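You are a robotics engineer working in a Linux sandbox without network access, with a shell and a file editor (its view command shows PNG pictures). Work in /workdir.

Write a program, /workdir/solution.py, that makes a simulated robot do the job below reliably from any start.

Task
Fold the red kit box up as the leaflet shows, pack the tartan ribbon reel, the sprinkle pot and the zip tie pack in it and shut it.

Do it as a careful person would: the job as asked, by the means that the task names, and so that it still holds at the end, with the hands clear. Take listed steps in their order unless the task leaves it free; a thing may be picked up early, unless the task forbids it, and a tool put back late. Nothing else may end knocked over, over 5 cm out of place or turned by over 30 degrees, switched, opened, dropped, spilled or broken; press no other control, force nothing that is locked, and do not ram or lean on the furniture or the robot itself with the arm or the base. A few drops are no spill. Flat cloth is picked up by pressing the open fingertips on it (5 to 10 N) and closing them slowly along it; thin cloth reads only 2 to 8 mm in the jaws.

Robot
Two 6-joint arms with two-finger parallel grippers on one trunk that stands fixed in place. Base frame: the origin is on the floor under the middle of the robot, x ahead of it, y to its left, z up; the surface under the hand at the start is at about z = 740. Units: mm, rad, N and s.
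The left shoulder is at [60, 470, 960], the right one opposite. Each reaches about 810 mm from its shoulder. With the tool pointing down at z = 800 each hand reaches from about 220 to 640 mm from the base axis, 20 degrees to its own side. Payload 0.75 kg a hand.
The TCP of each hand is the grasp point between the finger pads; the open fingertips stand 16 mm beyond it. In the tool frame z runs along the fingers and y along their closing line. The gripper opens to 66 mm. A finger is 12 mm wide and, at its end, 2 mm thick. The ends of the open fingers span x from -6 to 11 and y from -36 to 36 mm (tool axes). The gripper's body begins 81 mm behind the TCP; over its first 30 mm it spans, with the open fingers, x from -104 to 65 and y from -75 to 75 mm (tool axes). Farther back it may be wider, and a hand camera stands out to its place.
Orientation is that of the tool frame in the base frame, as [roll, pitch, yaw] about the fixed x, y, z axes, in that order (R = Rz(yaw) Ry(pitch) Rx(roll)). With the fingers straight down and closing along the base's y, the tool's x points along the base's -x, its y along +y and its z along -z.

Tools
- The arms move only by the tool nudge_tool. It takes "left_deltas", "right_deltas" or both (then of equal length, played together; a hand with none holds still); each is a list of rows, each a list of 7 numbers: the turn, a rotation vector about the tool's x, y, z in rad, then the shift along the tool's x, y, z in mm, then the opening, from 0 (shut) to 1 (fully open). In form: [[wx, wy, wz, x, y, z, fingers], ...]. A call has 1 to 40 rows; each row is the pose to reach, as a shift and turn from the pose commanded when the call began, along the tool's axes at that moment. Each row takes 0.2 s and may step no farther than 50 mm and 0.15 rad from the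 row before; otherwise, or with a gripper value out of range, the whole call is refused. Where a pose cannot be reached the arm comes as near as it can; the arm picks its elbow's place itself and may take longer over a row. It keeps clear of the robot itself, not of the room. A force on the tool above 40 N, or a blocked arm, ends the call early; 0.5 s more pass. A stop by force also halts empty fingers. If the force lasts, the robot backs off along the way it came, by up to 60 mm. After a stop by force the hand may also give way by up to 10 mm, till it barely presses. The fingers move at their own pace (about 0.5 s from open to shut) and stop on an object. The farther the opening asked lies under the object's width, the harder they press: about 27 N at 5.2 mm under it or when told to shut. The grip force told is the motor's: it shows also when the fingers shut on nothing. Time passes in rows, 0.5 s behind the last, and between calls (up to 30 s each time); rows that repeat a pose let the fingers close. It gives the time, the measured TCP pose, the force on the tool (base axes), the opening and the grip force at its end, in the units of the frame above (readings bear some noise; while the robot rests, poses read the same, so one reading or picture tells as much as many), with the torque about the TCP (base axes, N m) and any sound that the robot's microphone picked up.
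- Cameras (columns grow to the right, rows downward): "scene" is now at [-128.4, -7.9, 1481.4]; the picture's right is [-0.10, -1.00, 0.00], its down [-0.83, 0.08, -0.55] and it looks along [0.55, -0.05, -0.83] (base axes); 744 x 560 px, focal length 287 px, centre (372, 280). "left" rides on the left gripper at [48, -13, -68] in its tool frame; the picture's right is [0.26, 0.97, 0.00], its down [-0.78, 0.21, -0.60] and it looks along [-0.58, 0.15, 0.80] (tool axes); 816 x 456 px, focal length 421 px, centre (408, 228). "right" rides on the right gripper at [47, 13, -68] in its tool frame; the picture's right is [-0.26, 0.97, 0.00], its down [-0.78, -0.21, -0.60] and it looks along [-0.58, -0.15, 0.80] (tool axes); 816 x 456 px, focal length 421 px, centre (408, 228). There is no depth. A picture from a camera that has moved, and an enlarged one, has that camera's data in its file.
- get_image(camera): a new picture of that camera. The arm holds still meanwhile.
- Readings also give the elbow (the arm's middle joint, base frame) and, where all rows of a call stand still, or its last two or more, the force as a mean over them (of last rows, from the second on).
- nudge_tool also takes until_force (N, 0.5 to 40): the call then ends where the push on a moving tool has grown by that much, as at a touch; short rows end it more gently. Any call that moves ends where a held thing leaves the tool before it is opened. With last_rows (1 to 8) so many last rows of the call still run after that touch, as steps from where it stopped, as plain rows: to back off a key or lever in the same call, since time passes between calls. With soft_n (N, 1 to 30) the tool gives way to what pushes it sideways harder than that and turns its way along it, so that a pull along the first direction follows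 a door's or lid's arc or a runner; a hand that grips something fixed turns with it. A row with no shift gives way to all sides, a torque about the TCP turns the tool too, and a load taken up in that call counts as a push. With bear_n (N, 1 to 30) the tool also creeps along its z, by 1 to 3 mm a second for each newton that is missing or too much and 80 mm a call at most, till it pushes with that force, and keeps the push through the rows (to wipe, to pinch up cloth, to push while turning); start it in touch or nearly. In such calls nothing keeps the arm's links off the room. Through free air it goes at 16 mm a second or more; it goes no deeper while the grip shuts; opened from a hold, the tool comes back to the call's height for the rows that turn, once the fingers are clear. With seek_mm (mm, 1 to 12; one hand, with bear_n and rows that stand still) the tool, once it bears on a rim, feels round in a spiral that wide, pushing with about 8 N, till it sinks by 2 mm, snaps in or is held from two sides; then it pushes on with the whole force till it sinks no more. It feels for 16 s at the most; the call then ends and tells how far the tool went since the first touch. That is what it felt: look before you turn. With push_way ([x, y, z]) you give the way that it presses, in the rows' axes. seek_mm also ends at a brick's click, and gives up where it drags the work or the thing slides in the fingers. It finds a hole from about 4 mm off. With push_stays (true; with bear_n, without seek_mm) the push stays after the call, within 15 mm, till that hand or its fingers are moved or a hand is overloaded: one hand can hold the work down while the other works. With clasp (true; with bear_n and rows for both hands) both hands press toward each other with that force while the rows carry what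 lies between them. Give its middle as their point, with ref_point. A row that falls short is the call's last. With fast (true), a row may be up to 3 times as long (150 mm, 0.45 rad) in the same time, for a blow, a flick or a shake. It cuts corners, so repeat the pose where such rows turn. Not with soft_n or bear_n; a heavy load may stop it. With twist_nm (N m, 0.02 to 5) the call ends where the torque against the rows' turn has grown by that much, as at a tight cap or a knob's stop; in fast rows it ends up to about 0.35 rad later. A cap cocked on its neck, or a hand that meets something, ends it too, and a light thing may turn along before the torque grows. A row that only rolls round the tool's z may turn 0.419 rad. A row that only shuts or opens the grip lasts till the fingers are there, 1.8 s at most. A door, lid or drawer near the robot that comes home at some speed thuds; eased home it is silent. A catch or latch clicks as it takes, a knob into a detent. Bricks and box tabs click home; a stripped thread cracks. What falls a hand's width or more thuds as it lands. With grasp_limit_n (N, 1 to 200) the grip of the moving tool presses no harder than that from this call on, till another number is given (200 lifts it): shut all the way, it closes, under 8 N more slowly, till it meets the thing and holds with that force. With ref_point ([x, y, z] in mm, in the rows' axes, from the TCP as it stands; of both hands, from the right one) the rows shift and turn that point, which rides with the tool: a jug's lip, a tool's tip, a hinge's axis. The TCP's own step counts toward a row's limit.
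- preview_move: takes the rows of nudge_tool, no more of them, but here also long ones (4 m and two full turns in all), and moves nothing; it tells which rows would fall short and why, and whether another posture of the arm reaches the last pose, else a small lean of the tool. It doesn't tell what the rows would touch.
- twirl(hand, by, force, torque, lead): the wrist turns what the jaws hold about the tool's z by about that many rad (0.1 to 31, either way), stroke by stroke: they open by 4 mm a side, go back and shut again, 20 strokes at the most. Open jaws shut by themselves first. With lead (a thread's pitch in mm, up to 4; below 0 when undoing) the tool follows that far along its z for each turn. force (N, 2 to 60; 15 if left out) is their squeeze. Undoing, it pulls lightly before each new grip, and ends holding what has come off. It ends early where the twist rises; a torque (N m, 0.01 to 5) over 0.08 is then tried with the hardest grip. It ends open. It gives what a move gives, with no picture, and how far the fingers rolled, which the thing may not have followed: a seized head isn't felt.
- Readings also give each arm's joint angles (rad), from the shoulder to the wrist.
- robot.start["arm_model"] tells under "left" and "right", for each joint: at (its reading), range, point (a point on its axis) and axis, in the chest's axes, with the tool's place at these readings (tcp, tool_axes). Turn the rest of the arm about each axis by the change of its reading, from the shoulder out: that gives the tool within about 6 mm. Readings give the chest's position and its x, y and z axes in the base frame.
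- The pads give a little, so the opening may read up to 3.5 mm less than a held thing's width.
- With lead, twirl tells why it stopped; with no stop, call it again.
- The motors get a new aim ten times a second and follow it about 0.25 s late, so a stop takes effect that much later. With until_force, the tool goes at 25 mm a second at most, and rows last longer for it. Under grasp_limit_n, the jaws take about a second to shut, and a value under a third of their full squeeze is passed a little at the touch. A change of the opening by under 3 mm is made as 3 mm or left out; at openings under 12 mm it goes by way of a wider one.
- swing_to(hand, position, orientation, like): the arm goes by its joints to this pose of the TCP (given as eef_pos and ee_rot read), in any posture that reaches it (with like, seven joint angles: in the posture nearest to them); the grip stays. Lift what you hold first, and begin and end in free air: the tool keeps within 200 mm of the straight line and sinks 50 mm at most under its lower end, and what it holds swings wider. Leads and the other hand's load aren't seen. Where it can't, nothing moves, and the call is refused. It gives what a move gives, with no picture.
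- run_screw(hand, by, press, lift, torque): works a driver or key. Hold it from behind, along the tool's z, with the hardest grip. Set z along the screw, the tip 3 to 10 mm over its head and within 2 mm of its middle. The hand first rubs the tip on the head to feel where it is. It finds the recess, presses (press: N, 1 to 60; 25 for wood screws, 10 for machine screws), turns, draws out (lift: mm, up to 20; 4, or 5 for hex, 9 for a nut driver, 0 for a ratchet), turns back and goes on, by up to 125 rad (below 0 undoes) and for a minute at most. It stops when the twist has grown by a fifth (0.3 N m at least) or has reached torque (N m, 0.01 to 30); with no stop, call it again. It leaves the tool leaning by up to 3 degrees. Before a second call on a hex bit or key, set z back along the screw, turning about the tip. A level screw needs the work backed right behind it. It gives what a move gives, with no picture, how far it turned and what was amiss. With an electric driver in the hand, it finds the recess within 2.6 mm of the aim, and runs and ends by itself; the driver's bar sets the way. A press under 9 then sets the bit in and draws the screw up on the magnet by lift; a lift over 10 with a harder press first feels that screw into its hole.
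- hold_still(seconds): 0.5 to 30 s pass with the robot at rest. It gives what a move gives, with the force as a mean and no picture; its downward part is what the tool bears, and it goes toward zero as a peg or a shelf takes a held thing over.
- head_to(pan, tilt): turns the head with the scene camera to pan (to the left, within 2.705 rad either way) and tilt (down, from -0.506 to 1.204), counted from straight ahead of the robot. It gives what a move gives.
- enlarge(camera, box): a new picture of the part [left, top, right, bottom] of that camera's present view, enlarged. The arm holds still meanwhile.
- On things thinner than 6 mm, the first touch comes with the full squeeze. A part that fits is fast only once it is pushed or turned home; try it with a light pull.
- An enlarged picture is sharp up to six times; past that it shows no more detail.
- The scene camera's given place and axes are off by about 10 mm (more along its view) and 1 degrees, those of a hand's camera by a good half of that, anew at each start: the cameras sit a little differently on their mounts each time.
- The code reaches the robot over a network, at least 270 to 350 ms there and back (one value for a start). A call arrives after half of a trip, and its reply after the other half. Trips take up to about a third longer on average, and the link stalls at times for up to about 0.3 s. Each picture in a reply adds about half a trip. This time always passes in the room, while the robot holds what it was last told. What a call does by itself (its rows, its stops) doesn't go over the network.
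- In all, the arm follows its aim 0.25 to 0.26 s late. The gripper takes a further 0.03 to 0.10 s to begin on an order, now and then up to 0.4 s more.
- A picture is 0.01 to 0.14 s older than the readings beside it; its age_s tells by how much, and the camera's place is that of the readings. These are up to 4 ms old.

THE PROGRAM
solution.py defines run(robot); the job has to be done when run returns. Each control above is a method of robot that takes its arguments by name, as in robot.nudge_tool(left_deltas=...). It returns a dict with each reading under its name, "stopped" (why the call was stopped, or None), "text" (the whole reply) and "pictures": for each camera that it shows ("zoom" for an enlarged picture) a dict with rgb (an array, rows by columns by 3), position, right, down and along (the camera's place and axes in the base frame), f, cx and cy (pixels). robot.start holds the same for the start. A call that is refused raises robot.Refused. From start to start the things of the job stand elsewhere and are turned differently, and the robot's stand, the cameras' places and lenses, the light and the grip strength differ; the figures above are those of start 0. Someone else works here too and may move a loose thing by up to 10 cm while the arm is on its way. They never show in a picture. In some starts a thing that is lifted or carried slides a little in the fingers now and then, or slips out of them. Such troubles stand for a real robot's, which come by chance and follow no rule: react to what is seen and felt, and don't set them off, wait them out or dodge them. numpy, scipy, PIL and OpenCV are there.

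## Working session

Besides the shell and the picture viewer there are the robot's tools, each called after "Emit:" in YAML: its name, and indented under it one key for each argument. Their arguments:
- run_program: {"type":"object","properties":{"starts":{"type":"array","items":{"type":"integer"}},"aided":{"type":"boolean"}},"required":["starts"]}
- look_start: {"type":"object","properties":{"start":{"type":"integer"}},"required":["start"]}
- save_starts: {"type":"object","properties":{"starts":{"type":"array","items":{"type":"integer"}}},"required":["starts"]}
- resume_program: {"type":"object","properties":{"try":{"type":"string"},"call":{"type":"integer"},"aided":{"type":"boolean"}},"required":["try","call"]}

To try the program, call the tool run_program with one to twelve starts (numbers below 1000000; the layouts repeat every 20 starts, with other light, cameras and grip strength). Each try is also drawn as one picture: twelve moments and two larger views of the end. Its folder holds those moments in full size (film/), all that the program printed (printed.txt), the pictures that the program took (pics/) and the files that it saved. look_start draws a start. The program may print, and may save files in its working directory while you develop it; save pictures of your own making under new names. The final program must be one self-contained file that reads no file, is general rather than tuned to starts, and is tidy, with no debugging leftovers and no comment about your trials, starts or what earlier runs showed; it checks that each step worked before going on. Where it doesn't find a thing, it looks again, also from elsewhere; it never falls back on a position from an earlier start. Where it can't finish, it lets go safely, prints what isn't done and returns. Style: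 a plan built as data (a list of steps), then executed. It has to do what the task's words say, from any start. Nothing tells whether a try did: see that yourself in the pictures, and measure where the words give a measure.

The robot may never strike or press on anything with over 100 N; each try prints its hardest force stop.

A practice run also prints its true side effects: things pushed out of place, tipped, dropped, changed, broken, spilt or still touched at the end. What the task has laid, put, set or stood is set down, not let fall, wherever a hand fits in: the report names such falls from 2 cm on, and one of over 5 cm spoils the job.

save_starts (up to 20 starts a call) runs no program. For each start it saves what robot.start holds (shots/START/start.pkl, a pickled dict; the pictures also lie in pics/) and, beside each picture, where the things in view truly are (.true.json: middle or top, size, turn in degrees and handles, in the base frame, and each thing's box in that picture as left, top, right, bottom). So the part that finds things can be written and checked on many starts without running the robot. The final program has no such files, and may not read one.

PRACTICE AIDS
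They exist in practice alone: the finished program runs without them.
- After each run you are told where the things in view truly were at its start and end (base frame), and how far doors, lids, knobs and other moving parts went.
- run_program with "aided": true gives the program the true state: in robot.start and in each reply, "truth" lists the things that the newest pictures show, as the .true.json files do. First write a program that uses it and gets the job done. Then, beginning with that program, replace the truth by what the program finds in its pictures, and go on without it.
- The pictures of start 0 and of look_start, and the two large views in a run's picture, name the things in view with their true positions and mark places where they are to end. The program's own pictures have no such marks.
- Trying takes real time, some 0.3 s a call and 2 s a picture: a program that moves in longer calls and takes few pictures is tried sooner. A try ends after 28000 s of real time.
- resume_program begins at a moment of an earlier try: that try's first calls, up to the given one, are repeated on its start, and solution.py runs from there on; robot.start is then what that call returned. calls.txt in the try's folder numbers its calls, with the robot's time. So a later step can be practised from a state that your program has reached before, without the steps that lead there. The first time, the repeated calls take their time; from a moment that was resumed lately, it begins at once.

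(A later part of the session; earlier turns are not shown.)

```bash
cd /workdir && cat src/i_walls.py
```

```text
# ---------------------------------------------------------------------------- sides and ears
# A flat panel offers nothing to grip. One finger's inner face is pressed against its edge
# and lifts it by friction; the crease keeps enough of that bend for the tip to get under.

OVERBEND = {'side': (164, 168), 'ear': (147, 156), 'wing': (160, 170), 'flap': (105, 125)}


def overbend(job, name):
    """How far to bend a crease so that it springs back to its angle; farther with each try."""
    first, most = OVERBEND[name.split()[-1]]
    return min(first + 5 * job.attempt, most)


def scooper(u, lean, flip, tilt=4.5):
    """Makes keys for the finger whose inner face pushes an edge that points along u."""
    R = frame(-u * tan(tilt) - cross(UP, u) * tan(lean) - UP, flip * u)

    def make(p, push=NOTHING, step=6, gap=62, rest=0):
        touch = (low_corner(R), flip * gap / 2, TIP_Z)
        return key(R, (p[0], p[1], max(p[2], -1)), touch, gap, push, step, rest)
    return make


def arc(u, angle):
    return cos(angle) * u + sin(angle) * UP


def crack_keys(make, hinge, u, length, force):
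    """Lifts a flat panel by the friction at its edge."""
    edge = hinge + length * u - 2.5 * UP
    keys = [make(edge + 7 * u + 32 * UP), make(edge + 7 * u, -3 * UP, 5, rest=1),
            make(edge, -force / 2 * u - 3 * UP, 2), make(edge, -force * u - 2 * UP, 2)]
    for a, step in ((75 / length, 0.5), (300 / length, 2.3),
                    *product((7, 13, 19, 25, 32), [length / 22])):
        out, normal = arc(u, a), arc(u, a + 90)
        push = min(1, a / 13) * 230 / length * normal - force * (1 - a / 120) * out
        keys.append(make(hinge + length * out - 2.3 * normal, push, step))
    return keys


def behind(F, edge, u, depth, tilt=4.5):
    """Where a fingertip bears a panel (pose F, lying along u when flat), and its way to push."""
    out, normal = F[:3, :3] @ u, F[:3, 2]
    if out @ u < sin(tilt + 1):
        return apply(F, edge) - depth * out, normal
    return apply(F, edge) - depth * arc(u, 89 - tilt), arc(u, 184.5 - tilt)


def side_strokes(side, y, later, lean, flip, now=0, top=164, force=18):
    """The strokes that crack a side's crease, leave its edge, bend it over, press, come back.

    On the side next to the robot the hand leans over with the card as it presses.
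    """
    u, name = SIGN[side] * X, f'{side} side'
    make, edge = scooper(u, SIGN[side] * lean, flip), 146.6 * u + later * Y

    def at(a):
        return behind(place(name, {name: a}), edge, u, 11)

    def pushing(a, push, tilt=0):
        point, way = at(a)
        tilted = scooper(u, SIGN[side] * lean, flip, 4.5 + tilt * (side == 'right'))
        return tilted(point, push * way, 5, 62 - a / 6)

    crack = crack_keys(make, 96.4 * u + y * Y + CARD / 2 * UP, u, 50.2, force)
    leave = [crack[-1]._replace(push=crack[-1].push / 4), crack[0]._replace(step=8)]
    if now < 25:
        over = [make(edge + 7 * u + 30 * UP), make(edge + 7 * u - UP, -2 * UP, 5, rest=1),
                make(edge - UP, -8 * u - UP, 3)]
    else:
        over = [make(at(now)[0] + 10 * u + z * UP, gap=44) for z in (36, 0)]
    over += [pushing(*stage) for stage in (
        (20, 9), (30, 8), (45, 7), (60, 6), (75, 6), (90, 6), (105, 7), (120, 8), (135, 8, 2),
        (156, 5, 10)) if stage[0] > now]
    press = [pushing(top, 8 + 5 * k, 12 + 2.5 * k)._replace(rest=2) for k in range(4)]
    back = [make(point, step=10, gap=40) for point in
            (at(125)[0], at(100)[0], at(78)[0], 116 * u + later * Y + 66 * UP)]
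    return crack, leave, over, press, back


def fold_side(job, side):
    name, ys = f'{side} side', (-80, -40, 0, 40, 80)
    now, top = job.angles[name], overbend(job, name)
    ways = {(hand, tag): side_strokes(side, *tag, now, top)
            for hand, y, on, lean, flip in product(SIGN, ys, (0, 45, 90), (0, 4, 8), (1, -1))
            for tag in [(y, np.clip(y + on * SIGN[hand], -85, 85), lean * SIGN[hand], flip)]}

    def work(B):
        room = Room(job, B, family(name), 2)
        for (hand, tag), (crack, leave, over, press, back) in ways.items():
            alone = room.rate(Choice((tag[2] / 3) ** 2 + abs(tag[1] - tag[0]) / 60, hand,
                                     [press[0], press[-1], *back], tag))
            if alone:
                yield alone._replace(keys=(crack + leave) * int(now <= 3) + over)

    spots = list(product(SIGN[side] * np.array((-45, -15, 15)), (-120, *ys), [21]))
    planner = with_holder(job, work, family(name), SIGN, spots,
                          lambda tag, spot: askew(tag[0] - spot[1]), least=2)
    work, hold = arrange(job, (384 + 14 * SIGN[side], -90), planner, {name: 90})
    hold_down(job, hold)
    for force in (18, 20, 22, 24) * int(now <= 3):
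        crack, leave = side_strokes(side, *work.tag, force=force)[:2]
        reach(job, work.hand, crack)
        stroke(job, work.hand, crack[1:], braced=True)
        borne = job.reading(work.hand, 'grasp_force') > 0.8
        stroke(job, work.hand, leave, braced=True)
        job.look()
        if borne:
            break
    over, press, back = ways[work.hand, work.tag][2:]
    reach(job, work.hand, over)
    stroke(job, work.hand, over[1:], braced=True)
    let_go(job, hold.hand)
    go(job, hold.hand, ASIDE[hold.hand], hold.keys[0].gap)
    for k in press:
        if norm(job.reading(work.hand, 'wrist_force')) > 33:
            job.wait(20)
            continue
        stroke(job, work.hand, [k])
        if shortfall(job, work.hand)[2] > -3:
            break
    job.wait(12)
    stroke(job, work.hand, back)
    job.angles.update(zip(family(name), (90, -30, -30)))


def ear_keys(side, end, back, leans, yaws, flip, now, top):
    """Pushes an ear round, low down, while the tool leans back toward a bearing and turns along.

    leans and yaws give the tool's first and last.
    """
    s, e = SIGN[side], 1 if end == 'back' else -1

    def way(a):
        return np.array([-s * sin(a), e * cos(a), 0])

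    def at(a, z, step=7, rest=0):
        yaw = np.interp(a, (10, 120), yaws)
        toward = -tan(np.interp(a, (-40, 80), leans)) * np.array([cos(back), sin(back), 0])
        lag, normal = max(a, 0) - yaw, way(max(a, 0) + 90)
        clear = 0.14 + (0.38 if flip * s * e * lag > 0 else 0.23) * abs(sin(lag))
        R = frame(toward + normal * max(0, clear - toward @ normal) - UP, -flip * way(yaw + 90))
        point = (s * 96.4, e * 98.3, z + 12) + 42 * way(a) - 3 * way(a + 90)
        return key(R, point, tip(58, flip), 58, step=step, rest=rest)

    keys = [at(now - 20, 56), at(now - 20, 5)]
    keys += [at(a, np.interp(a, (50, top), (5, -3))) for a in np.linspace(now, top, 10)]
    return keys + [at(top, -4, rest=20), at(120, -6), at(95, -8), at(66, -8), at(66, 56, 12)]


def fold_ear(job, side, end):
    name, s, e = f'{side} {end} ear', SIGN[side], 1 if end == 'back' else -1

    def work(B):
        for hand, yaws, leans, flip in product(
                SIGN, product((0, 20), (60, 75, 88)),
                ((0, 0), (20, 20), (8, 27), (14, 35), (18, 41), (35, 35)), (1, -1)):
            keys = ear_keys(side, end, bearing(B, hand, (96 * s, 98 * e)), leans, yaws, flip,
                            job.angles[name], overbend(job, name))
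            cost = abs(yaws[1] - 75) / 30 + (leans[1] / 25) ** 2 + (leans[0] != leans[1]) / 2
            yield Choice(cost, hand, keys, (*leans,*yaws,flip))

    levers = {(x, y): np.hypot(x - 96 * s, y - 98 * e)
              for x, y in product((-50, 0, 50), (-130, -55, 0, 55))}
    spots = [(*spot, max(7, lever / 10 - 12)) for spot, lever in levers.items() if lever > 110]
    planner = with_holder(job, work, (name, f'{side} side'), SIGN, spots)
    work, hold = arrange(job, (370, -90), planner, ease=3)
    hold_down(job, hold)
    reach(job, work.hand, work.keys)
    stroke(job, work.hand, work.keys[1:])


# ---------------------------------------------------------------------------- the rolled front wall

FRONT = ROLL + ('right front ear', 'left front ear')
BASE_SPOTS = list(product((0, 20, 45), (30, 65), [15]))


def rolled(angles):
    return place('inner wall', dict(zip(ROLL, angles)))


def front_keys(x, lean, flip, tilt):
    """Gets under the inner wall's edge and pushes the front panels up, tilting on the way."""
    end = 210.5 if 35 < abs(x) < 71 else 207.5

    def at(angles, depth, force, step):
        tilted = np.interp(sum(angles), (19, 74), (4.5, tilt))
        point, way = behind(rolled(angles), (x, -end, 0), -Y, depth + end - 207.5, tilted)
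        return scooper(-Y, lean, flip, tilted)(point, force * way + min(force, 1.5) * UP, step)

    make = scooper(-Y, lean, flip)
    keys = [make((x, -end - 9, 40)), make((x, -end - 9, -1), -3 * UP, 6, rest=1),
            make((x, -end, -1), 8 * Y - 2 * UP, 2)]
    keys += [at(*stage) for stage in (
        ((3, 1, 1), 1, 9, 2), ((10, 5, 4), 2, 9, 4), ((22, 14, 8), 4, 7, 6), ((40, 24, 10), 8, 5, 7),
        ((56, 30, 10), 12, 4, 7), ((68, 36, 10), 14, 4, 7),
        ((45, 26, 6), 14, 0, 12), ((26, 20, 2), 14, 0, 12), ((12, 14, 0), 14, 0, 12))]
    return keys + [make((x, -end - 12, 50), step=12)]


def front_is_up(job):
    return job.angles['front wall'] + job.angles['wall top'] > 20


def raise_front(job):
    work = [Choice((lean / 4) ** 2 + (x / 60) ** 2 + tilt / 30, 'left',
                   front_keys(x, lean, flip, tilt), x)
            for x, lean, flip, tilt in product((-20, 0, 20, 53), (0, 4, 8), (1, -1), (4.5, 22, 38))]
    planner = with_holder(job, work, FRONT, ['right'], BASE_SPOTS,
                          lambda x, spot: askew(x - spot[0]))
    work, hold = arrange(job, (360, -90), planner)
    hold_down(job, hold)
    for _ in range(3):
        reach(job, 'left', work.keys)
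        stroke(job, 'left', work.keys[1:], braced=True)
        job.look({'front wall': (0, 45), 'wall top': (0, 24)})
        if front_is_up(job):
            break


def jaws(outer, inner, tilt, flip, push=NOTHING, step=5):
    """The key with the fingertips at two points and the tool tilted about the line between."""
    y = unit(np.subtract(inner, outer))
    R = turn(y, tilt) @ frame(y * y[2] - UP, flip * y)
    return key(R, np.add(outer, inner) / 2, tip(), norm(np.subtract(inner, outer)), push, step)


def tuck_keys(x, tilt, flip, sprung):
    """One finger stands the front wall up; the other rolls the inner wall over and down.

    It first presses close behind the wall top, so that this crease is bent before the next.
    """
    def astride(inner, lean, gap, push=NOTHING, step=6):
        return jaws(inner - gap * arc(Y, lean), inner, tilt, flip, push, step)

    stages = [((25, 30, 0), 30, 38, 30, 2), ((45, 38, 0), 32, 45, 54, 2),
              ((65, 42, 2), 36, 45, 54, 2), ((83, 46, 4), 36, 45, 54, 2),
              ((89, 56, 8), 26, 38, 38, 4), ((89, 72, 10), 17, 30, 29, 8),
              ((89, 90, 14), 14, 22, 24, 12), ((89, 90, 28), 24, 14, 31, 7),
              ((89, 88, 44), 32, 5, 34, 6)]
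    if sprung:
        keys, stages = [astride(np.array([x, -104, z]), 40, 62) for z in (120, 78)], stages[3:]
    else:
        keys = [astride(np.array([x, *p]), 24, 0.5, step=9) for p in ((-205, 80), (-200, 34))]
    for angles, down, lean, gap, force in stages:
        F = rolled(angles)
        push = force * unit(F[:3, 2] - UP) + 3 * Y * (force > 4)
        keys.append(astride(apply(F, (x, -159.5 - down, 0)), lean, gap, push))
    for y, z, force in ((-68, 22, 4), (-68, 3, 2), (-80, 3, 0), (-92, 3, 0)):
        keys.append(jaws((x, -105, z + 2), (x, y, z), tilt, flip, -force * UP, 4))
    return keys + [keys[-1]._replace(gap=0, rest=5)]


def roll_is_down(job):
    return job.angles['front wall'] > 82 and job.angles['wall top'] > 60


def roll_down(job, keys):
    """Rolls the inner wall down, pinches it home and eases off so that its tabs can sink."""
    reach(job, 'left', keys)
    stroke(job, 'left', keys[1:])
    pinch = keys[-1]
    for squeeze in (5, 3, 2):
        stroke(job, 'left', [pinch._replace(rest=9)], grasp_limit_n=squeeze)
    stroke(job, 'left', [pinch._replace(gap=60, rest=4)])
    stroke(job, 'left', [lifted(pinch._replace(gap=60), 72)], grasp_limit_n=200)
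    job.angles.update(zip(ROLL, (90, 82, 98)))
    job.look()


def click_home(job, hold):
    """Presses on the wall top, harder and harder, until the tabs have clicked."""
    work = [Choice((lean / 10) ** 2 + (x / 40) ** 2, 'left',
                   press_keys(leaning(lean, -90, flip), (x, -96.5), 30, 14, 54), None)
            for x, lean, flip in product((0, 30), (0, 12, 24), (1, -1))]
    work = best_pair(Room(job, job.box, FRONT).rank(work), [hold])[1]
    if work is None:
        raise Stuck('the hand finds no posture for pressing the tabs')
    reach(job, 'left', work.keys)
    stroke(job, 'left', work.keys[1:2])
    before = job.clicks
    for force in (14, 20, 26):
        if job.clicks < before + 2:
            stroke(job, 'left', [work.keys[2]._replace(push=-force * UP, rest=3)])
    let_go(job, 'left')


def tuck_front(job):
    sprung = sum(job.angles[name] for name in ROLL) > 100
    work = [Choice((x / 20) ** 2 + (tilt / 12) ** 2, 'left', tuck_keys(x, tilt, flip, sprung), x)
            for x, tilt, flip in product((0, 20), (0, 12, -12, 22, -22), (1, -1))]
    work, hold = arrange(job, (360, -90), with_holder(job, work, FRONT, ['right'], BASE_SPOTS))
    hold_down(job, hold)
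    if not roll_is_down(job):
        roll_down(job, work.keys)
    click_home(job, hold)
```

```bash
cd /workdir && cat src/k_items.py src/f_rig.py
```

```text
# ---------------------------------------------------------------------------- packing
# job.items has the loose items in the base frame, job.packed those in the box in its frame.

SLOTS = {'tartan ribbon reel': (-32, 24), 'sprinkle pot': (-36, -40), 'zip tie pack': (41, 0)}
INSIDE = Block(np.eye(4), (-86, -76, -10), (86, 97, 50))
SQUEEZE, CARRY_HEIGHT = 9, 72


def is_round(name):
    return ITEMS[name].block.high[0] == ITEMS[name].block.high[1]


def footprint(name, T):
    return apply(T, circle(ITEMS[name].block.high[0], 0)[0] if is_round(name)
                 else ITEMS[name].marks[0].rim)


def overhang(name, T):
    """How far an item at T in the box frame stands out of the room that the shut lid leaves."""
    return block_distance(footprint(name, T), INSIDE.low, INSIDE.high).max()


def note_item(job, name, block):
    job.items.pop(name, None)
    job.packed.pop(name, None)
    within = block._replace(pose=inv(job.box) @ block.pose)
    if roll_is_down(job) and overhang(name, within.pose) < 2:
        job.packed[name] = within
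    else:
        job.items[name] = block


def spot_items(job, names, near, view=None, span=150):
    """Looks for items around a place, by default with the scene camera; gives those found."""
    corners = np.array(list(product(*np.add.outer(near, (-span, span)), [TABLE])))
    view, found = view or job.zoom(corners, 8), []
    for name in names:
        spans = [*np.add.outer(near, np.arange(-span, span, 3.5)),
                 [0] if is_round(name) else np.arange(0, 180, 8)]
        block, merit = spot_shape(view, ITEMS[name], spans, (3, 2, 1.5))
        if merit > 0.8:
            note_item(job, name, block)
            found.append(name)
    return found


def find_item(job, name):
    """Finds an item where it last was, or else anywhere on the table, also from a hand."""
    park(job, *SIGN)
    measure(job, {})
    places = [job.items[name].pose[:2, 3]] if name in job.items else []
    places += [job.box[:2, 3], *product((330, 580), (330, 80, -170, -420))]
    if any(spot_items(job, [name], near) for near in places):
        return
    for x, y in places:
        hand = 'left' if y > -100 else 'right'
        R = leaning(25, bearing(np.eye(4), hand, (x, y)), 1)
        try:
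            go(job, hand, pose(R, (x, y, TABLE) - 170 * R[:, 2]), FULL_GAP)
        except Stuck:
            continue
        found = spot_items(job, [name], (x, y), job.hand_view(hand))
        park(job, hand)
        if found:
            return
    raise Stuck(f'the {name} is not to be seen')


def grasp_key(name, T, lean, flip, play):
    """The open hand around an item at T, leaning back along the item's x."""
    _, half, height = ITEMS[name].block.high
    k = key(leaning(lean, 0, flip), (height / 2 + 4) * UP, tip() - 9 * UP,
            min(2 * half + play, FULL_GAP), step=5)
    return k._replace(T=T @ k.T)


def viewing(k):
    """The key from which the hand's camera sees the item of a grasp key from the side."""
    return Key(shifted(k.T, k.T[:3, :3] @ (25, 0, -65)), FULL_GAP)


def detour(name, slot):
    return norm(slot[:2, 3] - SLOTS[name]) / 12 + abs(heading(slot) + 90) / 20


def free_slots(job, name):
    """Places in the box where the item has room, the ones nearest its own slot first."""
    slots = [pose(turn(UP, yaw), (*np.add(SLOTS[name], shift), CARD))
             for shift in product(range(-96, 97, 8), repeat=2)
             for yaw in ([-90] if is_round(name) else [-90, -70, -45, 0, -135])]
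    return sorted((T for T in slots if overhang(name, T) < 0 and all(
        block_distance(apply(inv(block.pose), footprint(name, T)), block.low, block.high).min() > 5
        for block in job.packed.values())), key=partial(detour, name))


def pack_planner(job, name):
    """A planner for picking an item up and setting it down in the box, level all the way."""
    slots, near = free_slots(job, name), 5 if len(job.packed) < len(ITEMS) - 1 else 24
    slots = slots[:near] + slots[near + job.attempt::len(slots) // 20 + 1] * int(job.attempt > 1)

    def turned(B, T, swings):
        if not is_round(name):
            return [T, T @ pose(turn(UP, 180), NOTHING)]
        return [pose(turn(UP, bearing(B, 'left', T[:2, 3]) + s), T[:3, 3]) for s in swings]

    def planner(B):
        room, best = Room(job, B, (name, 'tray'), 3), (np.inf, None, None)
        for lean, flip in ((0, 1), (0, -1), (14, -1), (26, -1), (36, -1)):
            picks = room.rank([
                Choice((lean / 25) ** 2, 'left', [viewing(k), k], None)
                for T in turned(B, inv(B) @ job.items[name].pose, (0, -30, 30, -60, 60))
                for k in [grasp_key(name, T, lean, flip, 22)]], 3)
            drops = room.rank([
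                Choice(detour(name, slot), 'left', [lifted(k, CARRY_HEIGHT), k], slot)
                for slot in slots * bool(picks) for T in turned(B, slot, (0, -25, 25))
                for k in [grasp_key(name, T, lean, flip, 10)]], 3)
            for pick, drop in product(picks, drops):
                way = line(lifted(pick.keys[1], CARRY_HEIGHT).T, drop.keys[0].T, 30, 0.2)
                keys = [pick.keys[1]._replace(T=T) for T in way]
                carry = room.rate(Choice(pick.cost + drop.cost, 'left', keys, None))
                if carry and carry.cost < best[0]:
                    best = (carry.cost, pick, drop)
        return best
    return planner


def aim_at_item(job, name, k):
    """Corrects a grasp key by what the hand's camera sees from above the item."""
    job.wait(0.6)
    old = job.items[name].pose
    spans = [*np.add.outer(old[:2, 3], np.arange(-18, 19, 2.0)),
             heading(old) + (np.zeros(1) if is_round(name) else np.arange(-12, 13, 3.0))]
    block, merit = spot_shape(job.hand_view('left'), ITEMS[name], spans, (2.5, 1.5, 1))
    if merit < 0.55 or norm(block.pose[:2, 3] - old[:2, 3]) > 15:
        raise Moved(f'the {name} has moved')
    job.items[name] = block
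    return k._replace(T=inv(job.box) @ block.pose @ inv(old) @ job.box @ k.T)


def in_hand(job, name):
    return abs(job.reading('left', 'opening') + 2 - 2 * ITEMS[name].block.high[1]) < 6


def set_down(job, k):
    """Carries the held item over to where the key has it, sets it down and lets go."""
    closed, here = k._replace(gap=0), present(job, 'left')
    over = [lifted(c, k.T[2, 3] + CARRY_HEIGHT - c.T[2, 3], step)
            for c, step in ((here, 8), (closed, 12))]
    stroke(job, 'left', over, carrying=True)
    job.check_box()
    stroke(job, 'left', [lifted(closed, 10, 8), closed._replace(push=-3 * UP, step=3, rest=2)],
           carrying=True)
    stroke(job, 'left', [k._replace(rest=3), lifted(k, CARRY_HEIGHT)], grasp_limit_n=200)


def pack(job, name):
    if name not in job.items:
        return
    pick, drop = arrange(job, (335, -70), pack_planner(job, name), ease=8 if job.packed else 1.5)
    park(job, 'right')
    reach(job, 'left', pick.keys)
    grasp = aim_at_item(job, name, pick.keys[1])
    stroke(job, 'left', [drawn_back(grasp, 50, 8), drawn_back(grasp, 30, 8), grasp])
    if shortfall(job, 'left')[2] < -7:
        raise Stuck('a finger has come down on it')
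    settle(job, 'left')
    stroke(job, 'left', [grasp._replace(gap=0, rest=8)], grasp_limit_n=SQUEEZE)
    if not in_hand(job, name):
        raise Stuck('it is not in the fingers')
    origin = job.box @ grasp.T
    try:
        set_down(job, drop.keys[1])
    except Stuck:
        if in_hand(job, name) and job.arms['left'].gap == 0:
            set_down(job, grasp._replace(T=inv(job.box) @ origin))
        raise
    job.items[name] = job.items[name]._replace(pose=job.box @ drop.tag)
# ---------------------------------------------------------------------------- the robot at work

class Moved(Stuck):
    """The box is not where the step expected it."""


def read_pose(reply, hand):
    R = Rotation.from_euler('xyz', reply[f'{hand}_ee_rot']).as_matrix()
    return pose(R, reply[f'{hand}_eef_pos'])


class Arm:
    """What an arm is aiming at, and what is known of its errors."""

    def __init__(self, hand, start):
        self.hand, self.command = hand, read_pose(start, hand)
        self.q, self.gap, self.push = ik(hand, self.command), FULL_GAP, NOTHING
        self.way, self.trim, self.offsets = np.zeros((3, 6))
        self.tool = np.eye(4)
        self.mount = self.told_mount = inv(self.command) @ camera_pose(start['pictures'][hand])

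    def goal(self):
        return fk(self.hand, self.q + self.offsets) @ self.tool

    def solve(self, T):
        """The joint readings at which the tool is truly at T."""
        q = ik(self.hand, T @ inv(self.tool))
        if margin(q) < 0.03:
            raise Stuck(f'the {self.hand} hand does not reach')
        return q - self.offsets

    def aim(self, q, push):
        """The pose to command so that the soft joints come to q while the hand pushes."""
        self.way = np.clip(self.way + (q - self.q) / 0.0015, -1, 1)
        self.q, self.push = q, push
        load = weight_torques(self.hand, q)
        friction = self.way * (BAND + BAND_PER_LOAD * np.abs(load))
        spring = jacobian(self.hand, q)[:3].T @ push / STIFFNESS
        return fk(self.hand, q + self.trim - SAG * load + friction + spring)

    def spheres(self):
        return arm_spheres(self.hand, self.q + self.offsets, self.gap)


class Job:
    """The robot, and all that is known of the box and the things around it."""

    def __init__(self, robot):
        self.robot, self.reply = robot, robot.start
        self.arms = {hand: Arm(hand, robot.start) for hand in SIGN}
        self.scene, self.scene_mount = View(robot.start['pictures']['scene']), np.eye(4)
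        self.box, self.angles, self.calibrated = None, dict(FLAT), False
        self.things, self.items, self.packed = {'platform': PLATFORM}, {}, {}
        self.clicks, self.attempt = 0, 0

    def call(self, name, **arguments):
        try:
            reply = getattr(self.robot, name)(**arguments)
        except self.robot.Refused as refusal:
            raise Stuck(f'{name} was refused: {refusal}')
        self.clicks += sum(text.count('click') for text in re.findall('heard.*', reply['text']))
        if 't' in reply:
            self.reply = reply
        return reply

    def reading(self, hand, name):
        return self.reply[f'{hand}_{name}']

    def joints(self, hand):
        coarse = np.delete(self.reading(hand, 'joint angles'), 2)
        fine = ik(hand, read_pose(self.reply, hand), coarse)
        return coarse if fine is None else fine

    def where(self, hand):
        """Where the tool truly is."""
        arm = self.arms[hand]
        return fk(hand, self.joints(hand) + arm.offsets) @ arm.tool

    def wait(self, seconds):
        self.call('hold_still', seconds=float(seconds))

    def swing(self, hand, T):
        """Moves through free air to an absolute pose, from which all later rows count."""
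        arm = self.arms[hand]
        command = arm.aim(arm.solve(T), NOTHING)
        self.call('swing_to', hand=hand, position=command[:3, 3].tolist(),
                  orientation=Rotation.from_matrix(command[:3, :3]).as_euler('xyz').tolist(),
                  like=np.insert(arm.q, 2, 0).tolist())
        arm.command = command

    def play(self, paths, carrying=False, **options):
        """Takes hands along equally long paths of (true pose, opening, push)."""
        rows = []
        for points in zip(*paths.values()):
            moves = [(self.arms[h], self.arms[h].q, self.arms[h].solve(T), gap, push)
                     for h, (T, gap, push) in zip(paths, points)]
            parts = int(max(np.abs(new - old).max() for _, old, new, *_ in moves) / 0.125) + 1
            for t in np.arange(1, parts + 1) / parts:
                rows.append({arm.hand: (arm.aim(old + (new - old) * t, push), gap)
                             for arm, old, new, gap, push in moves})
            for arm, *_, gap, _ in moves:
                arm.gap = gap
        for _ in range(6):
            rows = self.send(rows, options)
            if rows is None:
                return
            if carrying or 'left the tool' not in self.reply['text']:
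                break
        for hand in paths:
            self.arms[hand].q, self.arms[hand].push = self.joints(hand), NOTHING
        raise Stuck(f'a move ended early ({self.reply["stopped"] or "out of reach"})')

    def send(self, rows, options):
        """Sends rows of commanded poses in calls of allowed size; gives those left after a stop."""
        while rows:
            last, sent = {hand: self.arms[hand].command for hand in rows[0]}, []
            deltas = {f'{hand}_deltas': [] for hand in last}
            while rows and len(sent) < 40:
                n = max(count_steps(last[h], T, 48, 0.145) for h, (T, _) in rows[0].items())
                sent.append(rows.pop(0) if n == 1 else
                            {h: (between(last[h], T, 1 / n), gap) for h, (T, gap) in rows[0].items()})
                for hand, (T, gap) in sent[-1].items():
                    D, last[hand] = inv(self.arms[hand].command) @ T, T
                    row = np.r_[rotvec(D[:3, :3]), D[:3, 3], np.clip(gap / FULL_GAP, 0, 1)]
                    deltas[f'{hand}_deltas'].append(row.tolist())
            reply = self.call('nudge_tool', **deltas, **options)
            reset = 'is now the measured one' in reply['text']
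            for hand in last:
                self.arms[hand].command = read_pose(reply, hand) if reset else last[hand]
            if reply['stopped'] or 'out of reach' in reply['text']:
                row = re.search(r'in row (\d+)', reply['text'])
                return sent[int(row.group(1)) - 1 if row else 0:] + rows
        return None

    def overview(self):
        self.scene = View(self.call('get_image', camera='scene')['pictures']['scene'])
        self.scene.camera = self.scene.camera @ self.scene_mount
        return self.scene

    def zoom(self, points, border):
        """An enlarged view from the scene camera that takes in the points."""
        pixels, size = self.scene.project(self.scene.camera, points), self.scene.size
        low, high = pixels.min(0) - border, pixels.max(0) + border
        half = np.clip(((high - low) / size).max(), 1 / 6, 1) * size / 2
        middle = np.clip((low + high) / 2, half, size - half)
        box = np.round(np.r_[middle - half, middle + half]).astype(int).tolist()
        view = View(self.call('enlarge', camera='scene', box=box)['pictures']['zoom'])
        view.camera = view.camera @ self.scene_mount
        return view

    def hand_view(self, hand):
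        view = View(self.call('get_image', camera=hand)['pictures'][hand], black=66)
        view.camera = self.where(hand) @ self.arms[hand].mount
        return view

    def look(self, guesses={}):
        """Finds the box and the guessed creases anew; gives the creases that could be seen."""
        states = [{**self.angles, **{name: span[k] for name, span in guesses.items()}}
                  for k in (0, 1)] + [self.angles]
        view = self.zoom(np.concatenate([box_points(self.box, state) for state in states]), 8)
        fit = follow(view, inv(self.box) @ view.camera, self.angles, guesses)
        if fit.share < 0.7:
            fits = [(fit, view)]
            yaws = heading(self.box) + np.arange(-48, 49, 4)
            for B in search(self.overview(), self.angles, self.box[:2, 3], yaws)[:2]:
                view = self.zoom(np.concatenate([box_points(B, state) for state in states]), 12)
                fits.append((follow(view, inv(B) @ view.camera, self.angles, guesses), view))
            fit, view = max(fits, key=lambda pair: pair[0].share)
            if fit.share < 0.55:
                raise Stuck('the box is not to be seen')
        B = view.camera @ inv(fit.camera)
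        self.box = on_table(B[0, 3], B[1, 3], heading(B))
        self.angles.update({name: fit.angles[name] for name in guesses if name in fit.seen})
        return fit.seen

    def check_box(self):
        """Follows a small shift of the box; a large one calls for a new plan."""
        before = self.box
        self.look()
        if count_steps(before, self.box, 14, 0.09) > 1:
            raise Moved('the box has moved')
```

```bash
cd /workdir && cat dev/harness.py && cat dev/lg.sh && cat dev/dryall.sh && cat dev/dry2.py && ls runs | tail -14 && bash dev/lg.sh runs/077_start79 "fold the right wing" 200 | head -60
```

```text
# ---- dev harness
import pickle as _pk, base64 as _b64, time as _time, traceback as _tb
np.set_printoptions(suppress=True,linewidth=200,precision=1)
_L=open('log.txt','w'); _D=open('detail.txt','w'); _SH=[]; _N=[0]; _TR={'A':dict(FLAT),'B':None,'raw':None}
def LOG(*a): print(*a,file=_L,flush=True); print(*a,file=_D,flush=True)
def _tname(n): return n[12:].replace('lid flap','flap').replace('lid wing','wing')
def _ab(n): return ''.join(w[0] for w in n.split())
def _short(t): return '(%.0f,%.0f)'%tuple(t[:2,3]) if isinstance(t,np.ndarray) and t.ndim==2 else '('+','.join(_short(v) for v in t)+')' if isinstance(t,(tuple,list,np.ndarray)) else str(t) if isinstance(t,str) or t is None else '%g'%round(float(t),1)
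def _xyh(B): return '%.0f %.0f %.1f'%(B[0,3],B[1,3],heading(B)%360)
def _truth(truth,B):
    A=_TR['A']; T={_tname(t['name']):t for t in truth if t['name'].startswith('red kit box')}
    for n,t in T.items():
        if 'now' in t: A[n]=t['now']
    ns=[n for n in T if n in FLAT and 'wing' not in n and 'ear' not in n]
    P=np.array([apply(place(n,A),PANELS[n].hinge) for n in ns]+[[0,0,1.5]]*('' in T)); Q=np.array([T[n]['pivot'] for n in ns]+([T['']['centre']] if '' in T else []))
    if len(P)>1 and B is not None: _TR['B']=on_table(*least_squares(lambda x:(apply(on_table(*x),P)-Q)[:,:2].ravel(),[*B[:2,3],heading(B)]).x)
    _TR['raw']=truth
_call=Job.call
def _c(self,name,**kw):
    try: r=_call(self,name,**kw)
    except Stuck as e: LOG('   REFUSED',e); _N[0]+=1; raise
    _N[0]+=1
    if r.get('truth'): _truth(r['truth'],self.box)
    if 'pictures' in r and r['pictures']:
        p=list(r['pictures'].values())[0]
        _SH.append(dict(n=_N[0],cam=kw.get('camera'),zoom=name=='enlarge',png=cv2.imencode('.png',p['rgb'])[1].tobytes(),pic={k:v for k,v in p.items() if k!='rgb'},truth=r.get('truth'),box=self.box,angles=dict(self.angles),mount=self.scene_mount,
            reply={k:v for k,v in self.reply.items() if k not in('pictures','text','truth')},arms={h:dict(a.__dict__) for h,a in self.arms.items()}))
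    elif 't' in r:
        extra=[l for l in r['text'].split('\n') if not l.startswith(('t:','left_','right_','chest','head','stops so')) and 'joints allow' not in l]
        if extra: LOG('   #',_N[0],extra)
        if self.box is not None:
            Bi=inv(self.box); I=lambda v:' '.join('%.0f'%x for x in v); o='%d %s t%.0f'%(_N[0],name[:4],r['t'])
            for h,a in self.arms.items():
                if h+'_deltas' in kw or a.push.any() or kw.get('hand')==h:
                    o+=' | %s%s at %s short %s push %s F %s gap %.0f grip %.1f'%(h[0],len(kw.get(h+'_deltas',[])),I(apply(Bi@self.where(h),tip())),I(shortfall(self,h)),I(Bi[:3,:3]@a.push),I(Bi[:3,:3]@r[h+'_wrist_force']),r[h+'_opening'],r[h+'_grasp_force'])
            _print(o,file=_D,flush=True)
    return r
Job.call=_c
_look=Job.look
def _lk(self,guesses={},*a,**k):
    t=_time.process_time()
    try: seen=_look(self,guesses,*a,**k)
    except Stuck as e: LOG('  look',_N[0],'FAILED',e); _SH[-1]['guesses']=guesses; raise
    _SH[-1]['guesses']=guesses; B=_TR['B']; A=_TR['A']
    s=' '.join('%s%s%.0f'%(_ab(n),'=' if n in seen else '?',self.angles[n])+('/%.0f'%A[n] if B is not None else '') for n in HINGES if n in guesses or B is not None and abs(A[n]-self.angles[n])>5)
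    LOG('  look',_N[0],_xyh(self.box),'' if B is None else 'err %.1f %.1f %.1f'%(*(self.box-B)[:2,3],(heading(self.box)-heading(B)+180)%360-180),s)
    return seen
Job.look=_lk
_arr=arrange
def arrange(job,*a,**k):
    t=_time.process_time(); r=_arr(job,*a,**k)
    LOG('  plan',_N[0],*['%s %.1f %s'%(c.hand[0],c.cost,_short(c.tag)) for c in r],'cpu %.1f'%(_time.process_time()-t)); return r
_slide=slide
def slide(job,goal,ch): LOG('  slide',_N[0],_xyh(job.box),'->',_xyh(goal),[c.hand[0]+_short(c.tag) for c in ch]); return _slide(job,goal,ch)
def _plain(v):
    if isinstance(v,Block): return ('Block',*v)
    if isinstance(v,dict): return {k:_plain(x) for k,x in v.items()}
    return v
def _fancy(v):
    if isinstance(v,tuple) and len(v)==4 and isinstance(v[0],str): return Block(*v[1:])
    if isinstance(v,dict): return {k:_fancy(x) for k,x in v.items()}
    return v
def _mark(job,text):
    st={k:_plain(v) for k,v in job.__dict__.items() if k not in('robot','reply','scene','arms')}
    st.update(arms={h:dict(a.__dict__) for h,a in job.arms.items()},scene={k:v for k,v in job.scene.__dict__.items() if k in('f','centre','camera','size')},N=_N[0],text=text,TA=dict(_TR['A']),order=_ORDER[0],reply={k:v for k,v in job.reply.items() if k not in('pictures','truth')})
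    _pk.dump(st,open('state_%d.pkl'%_N[0],'wb'))
_ORDER=[None]
def _restore(robot):
    st=_pk.loads(_b64.b64decode(STATE)); job=Job.__new__(Job); _N[0]=st.pop('N'); text=st.pop('text'); _TR['A']=st.pop('TA'); _ORDER[0]=st.pop('order'); arms=st.pop('arms'); sc=st.pop('scene')
    job.__dict__.update({k:_fancy(v) for k,v in st.items()}); job.robot=robot; job.arms={}
    if 't' in robot.start: job.reply=robot.start
    for h,d in arms.items(): job.arms[h]=Arm.__new__(Arm); job.arms[h].__dict__.update(d)
    job.scene=View.__new__(View); job.scene.__dict__.update(sc); return job,text
_att=attempt
class _Enough(Exception): pass
def attempt(job,step):
    if STOP and STOP in step.text: _mark(job,step.text); LOG('STOP',_N[0]); raise _Enough()
    LOG(step.text.upper(),'try',job.attempt,'call',_N[0],'t %.0f'%job.reply['t']); _mark(job,step.text)
    return _att(job,step)
_print=print
def print(*a,**k):
    if 'file' not in k: LOG('  !!',_N[0],*a)
    _print(*a,**k)
def run(robot):
    job=None
    try:
        if STATE: job,text=_restore(robot)
        else: job,text=Job(robot),None
        undone=execute(job,PREPARATION)
        if not undone:
            if _ORDER[0] is None: _ORDER[0]=job.box
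            B,job.box=job.box,_ORDER[0]; steps=make_plan(job); job.box=B; names=[s.text for s in steps]
            if 'EXTRA' in globals(): EXTRA(job)
            text={'roll the inner wall down':'tuck the inner wall in','click the tabs home':'tuck the inner wall in'}.get(text,text)
            undone=execute(job,steps[names.index(text) if text in names else 0:])
        if undone: print('NOT DONE',undone[0].text); back_off(job)
    except _Enough: pass
    except Exception: print(_tb.format_exc()[-900:])
    finally:
        LOG('END',_N[0],'t %.0f cpu %.0f'%(job.reply['t'],_time.process_time())); _pk.dump(_SH,open('shots.pkl','wb'))
_spot=spot_shape
def spot_shape(view,shape,*a):
    b,m=_spot(view,shape,*a); n=[k for k,v in ITEMS.items() if v is shape]
    t=[t for t in _TR['raw'] or [] if n and t['name']==n[0]]
    LOG('  spot',_N[0],n[0][:6] if n else 'thing',_xyh(b.pose),'merit %.2f'%m,'err %.1f %.1f yaw %.0f tilt %s'%(*(b.pose[:2,3]-t[0]['centre'][:2]),(heading(b.pose)-t[0]['yaw']+90)%180-90 if not is_round(n[0]) else 0,t[0].get('tilt')) if t else '')
    return b,m
_fa=fit_arms
_LASTFIT=[0]
def fit_arms(*a): _LASTFIT[0]=_fa(*a); return _LASTFIT[0]
_cal=calibrate
def _calib(job):
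    _cal(job); LOG('  calib %.2f'%_LASTFIT[0],*[(h[0],np.degrees(a.offsets).round(1).tolist(),a.tool[:3,3].round(1).tolist()) for h,a in job.arms.items()],list(job.things))
PREPARATION[0]=PREPARATION[0]._replace(act=_calib)
#!/bin/bash
# lg.sh RUN [from-text] : compact log (no plain looks)
f=$(ls -d /workdir/runs/$1*)/log.txt
awk -v p="$2" 'p==""||index($0,p){on=1} on' $f | grep -v -E '^  look [0-9]+ [-0-9. ]+(err [-0-9. ]+)?$' | sed -E 's/ err [-0-9.]+ [-0-9.]+ [-0-9.]+ / /; s/ cpu [0-9.]+$//' | cut -c1-${3:-170}
cd /workdir; python3 dev/dry2.py 0 1 2 3 4 5 6 7 8 9 > /tmp/d0.txt 2>&1 & python3 dev/dry2.py 10 11 12 13 14 15 16 17 18 19 > /tmp/d1.txt 2>&1; wait; cat /tmp/d0.txt /tmp/d1.txt
import sys
exec(open('/workdir/dev/ld.py').read()); exec(open('src/z_run.py').read())
class Fake:
    class Refused(Exception): pass
    def __init__(s,start): s.start=start; s.cmd={h:read_pose(start,h) for h in SIGN}; s.t=0; s.calls=0; s.rows=0
    def reply(s):
        r={'t':s.t,'text':'','stopped':None}; s.calls+=1
        for h,T in s.cmd.items():
            q=ik(h,T); r.update({h+'_eef_pos':T[:3,3],h+'_ee_rot':Rotation.from_matrix(T[:3,:3]).as_euler('xyz'),h+'_joint angles':np.insert(q,2,0),h+'_grasp_force':2,h+'_wrist_force':np.zeros(3),h+'_opening':GAP[0]})
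        return r
    def nudge_tool(s,**k):
        for h in SIGN:
            if h+'_deltas' in k:
                R=np.array(k[h+'_deltas']); s.cmd[h]=s.cmd[h]@twist(R[-1,:6]); n=len(R)
        s.t+=n*.2+1; return s.reply()
    def hold_still(s,seconds): s.t+=seconds; return s.reply()
    def swing_to(s,hand,position,orientation,like): s.cmd[hand]=pose(Rotation.from_euler('xyz',orientation).as_matrix(),position); return s.reply()
GAP=[20]
CUR=[None]
EXP={'side':94,'ear':85,'wing':90}
def look(self,guesses={}):
    t=CUR[0]; A=self.angles; self.robot.looks=getattr(self.robot,'looks',0)+1
    if guesses:
        n=list(guesses)[0]
        if 'raise the front' in t: A.update(zip(ROLL,(30,9,1)))
        elif 'tuck' in t: self.clicks+=2
        elif 'lift the lid' in t: A['lid']=5
        elif 'raise the back' in t: A.update(zip(BACK,(31,20,0)))
        elif n=='flap': A[n]=54
        elif 'shut' in t: pass
        else: A[n]=EXP[n.split()[-1]]
    return set(NAMES)
Job.look=look
import traceback
def back_off(job):
    if os.environ.get('WHY'): traceback.print_exc()
    if job.attempt>=int(os.environ.get('TRIES',0)): raise KeyError
    CUR[0]='shut'
_pr=print
def print(*a,**k):
    _pr(*a,**k)
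    if os.environ.get('WHY') and str(a[0]).startswith('After'): traceback.print_exc()
def settle(*a,**k): pass
def shortfall(*a): return np.zeros(3)
xyh=lambda B:'%.0f,%.0f,%.0f'%(B[0,3],B[1,3],heading(B)%360)
OUT=[]
_arr=arrange
def arrange(job,*a,**k):
    t=time.process_time(); r=_arr(job,*a,**k); OUT.append('%s%.0f'%(r[0].hand[0],sum(c.cost for c in r))+('[%.0fs]'%(time.process_time()-t) if time.process_time()-t>5 else '')); return r
_sl=slide
def slide(job,goal,ch): OUT.append('->'+xyh(goal)+('' if len(ch)>1 else ch[0].hand[0].upper())); _sl(job,goal,ch)
_att=attempt
def attempt(job,step):
    CUR[0]=step.text; OUT.append(' '+ab(step.text.replace('fold the ','').replace('the ',''))+':')
    if job.attempt>int(os.environ.get('TRIES',0)): raise KeyError
    return _att(job,step)
def spot_items(job,names,near,view=None,span=0):
    for n in names:
        t=job.truth[n]
        note_item(job,n,job.items[n] if n in job.items else ITEMS[n].block._replace(pose=on_table(*t['centre'][:2],0 if is_round(n) else t['yaw'])@SUPPORTED))
    return list(names)
def aim_at_item(job,name,k): return k
def in_hand(job,name): return True
def truth_items(job,start_no):
    T=json.load(open(glob.glob(f'shots/{start_no}/**/*scene*.true.json',recursive=True)[0])); T=T if isinstance(T,list) else T.get('things',T)
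    return {t['name']:t for t in T}
def setup(s):
    st=pickle.load(open(f'shots/{s}/start.pkl','rb')); robot=Fake(st); job=Job(robot); d=truth_items(job,s); b=d['red kit box']
    job.box=on_table(*b['centre'][:2],b['yaw']); job.calibrated=True; job.overview=lambda:job.scene; v=job.scene
    f=v.refine(inv(job.box)@v.camera,FLAT,LOOSE,0,(14,8,4,3,2)); job.scene.camera=job.box@f.camera; job.truth=d; CUR.append(d); survey(job)
    for h in SIGN: job.swing(h,PARKED[h])
    return job,robot,b
if __name__=='__main__':
  for s in map(int,sys.argv[1:]):
    job,robot,b=setup(s)
    OUT.clear(); t=time.process_time()
    try: u=execute(job,make_plan(job))
    except KeyError: u='FAIL'
    print(s,xyh(on_table(*b['centre'][:2],b['yaw'])),''.join(OUT),'| t %.0f calls %d looks %d cpu %.0f'%(robot.t,robot.calls,robot.looks,time.process_time()-t),u or '',flush=True)
075_start48
076_start48
077_start67
077_start68
077_start70
077_start71
077_start73
077_start75
077_start76
077_start77
077_start78
077_start79
078_start68
079_start68ls: cannot access '/workdir/runs/runs/077_start79*': No such file or directory
awk: fatal: cannot open file `/log.txt' for reading: No such file or directory
```

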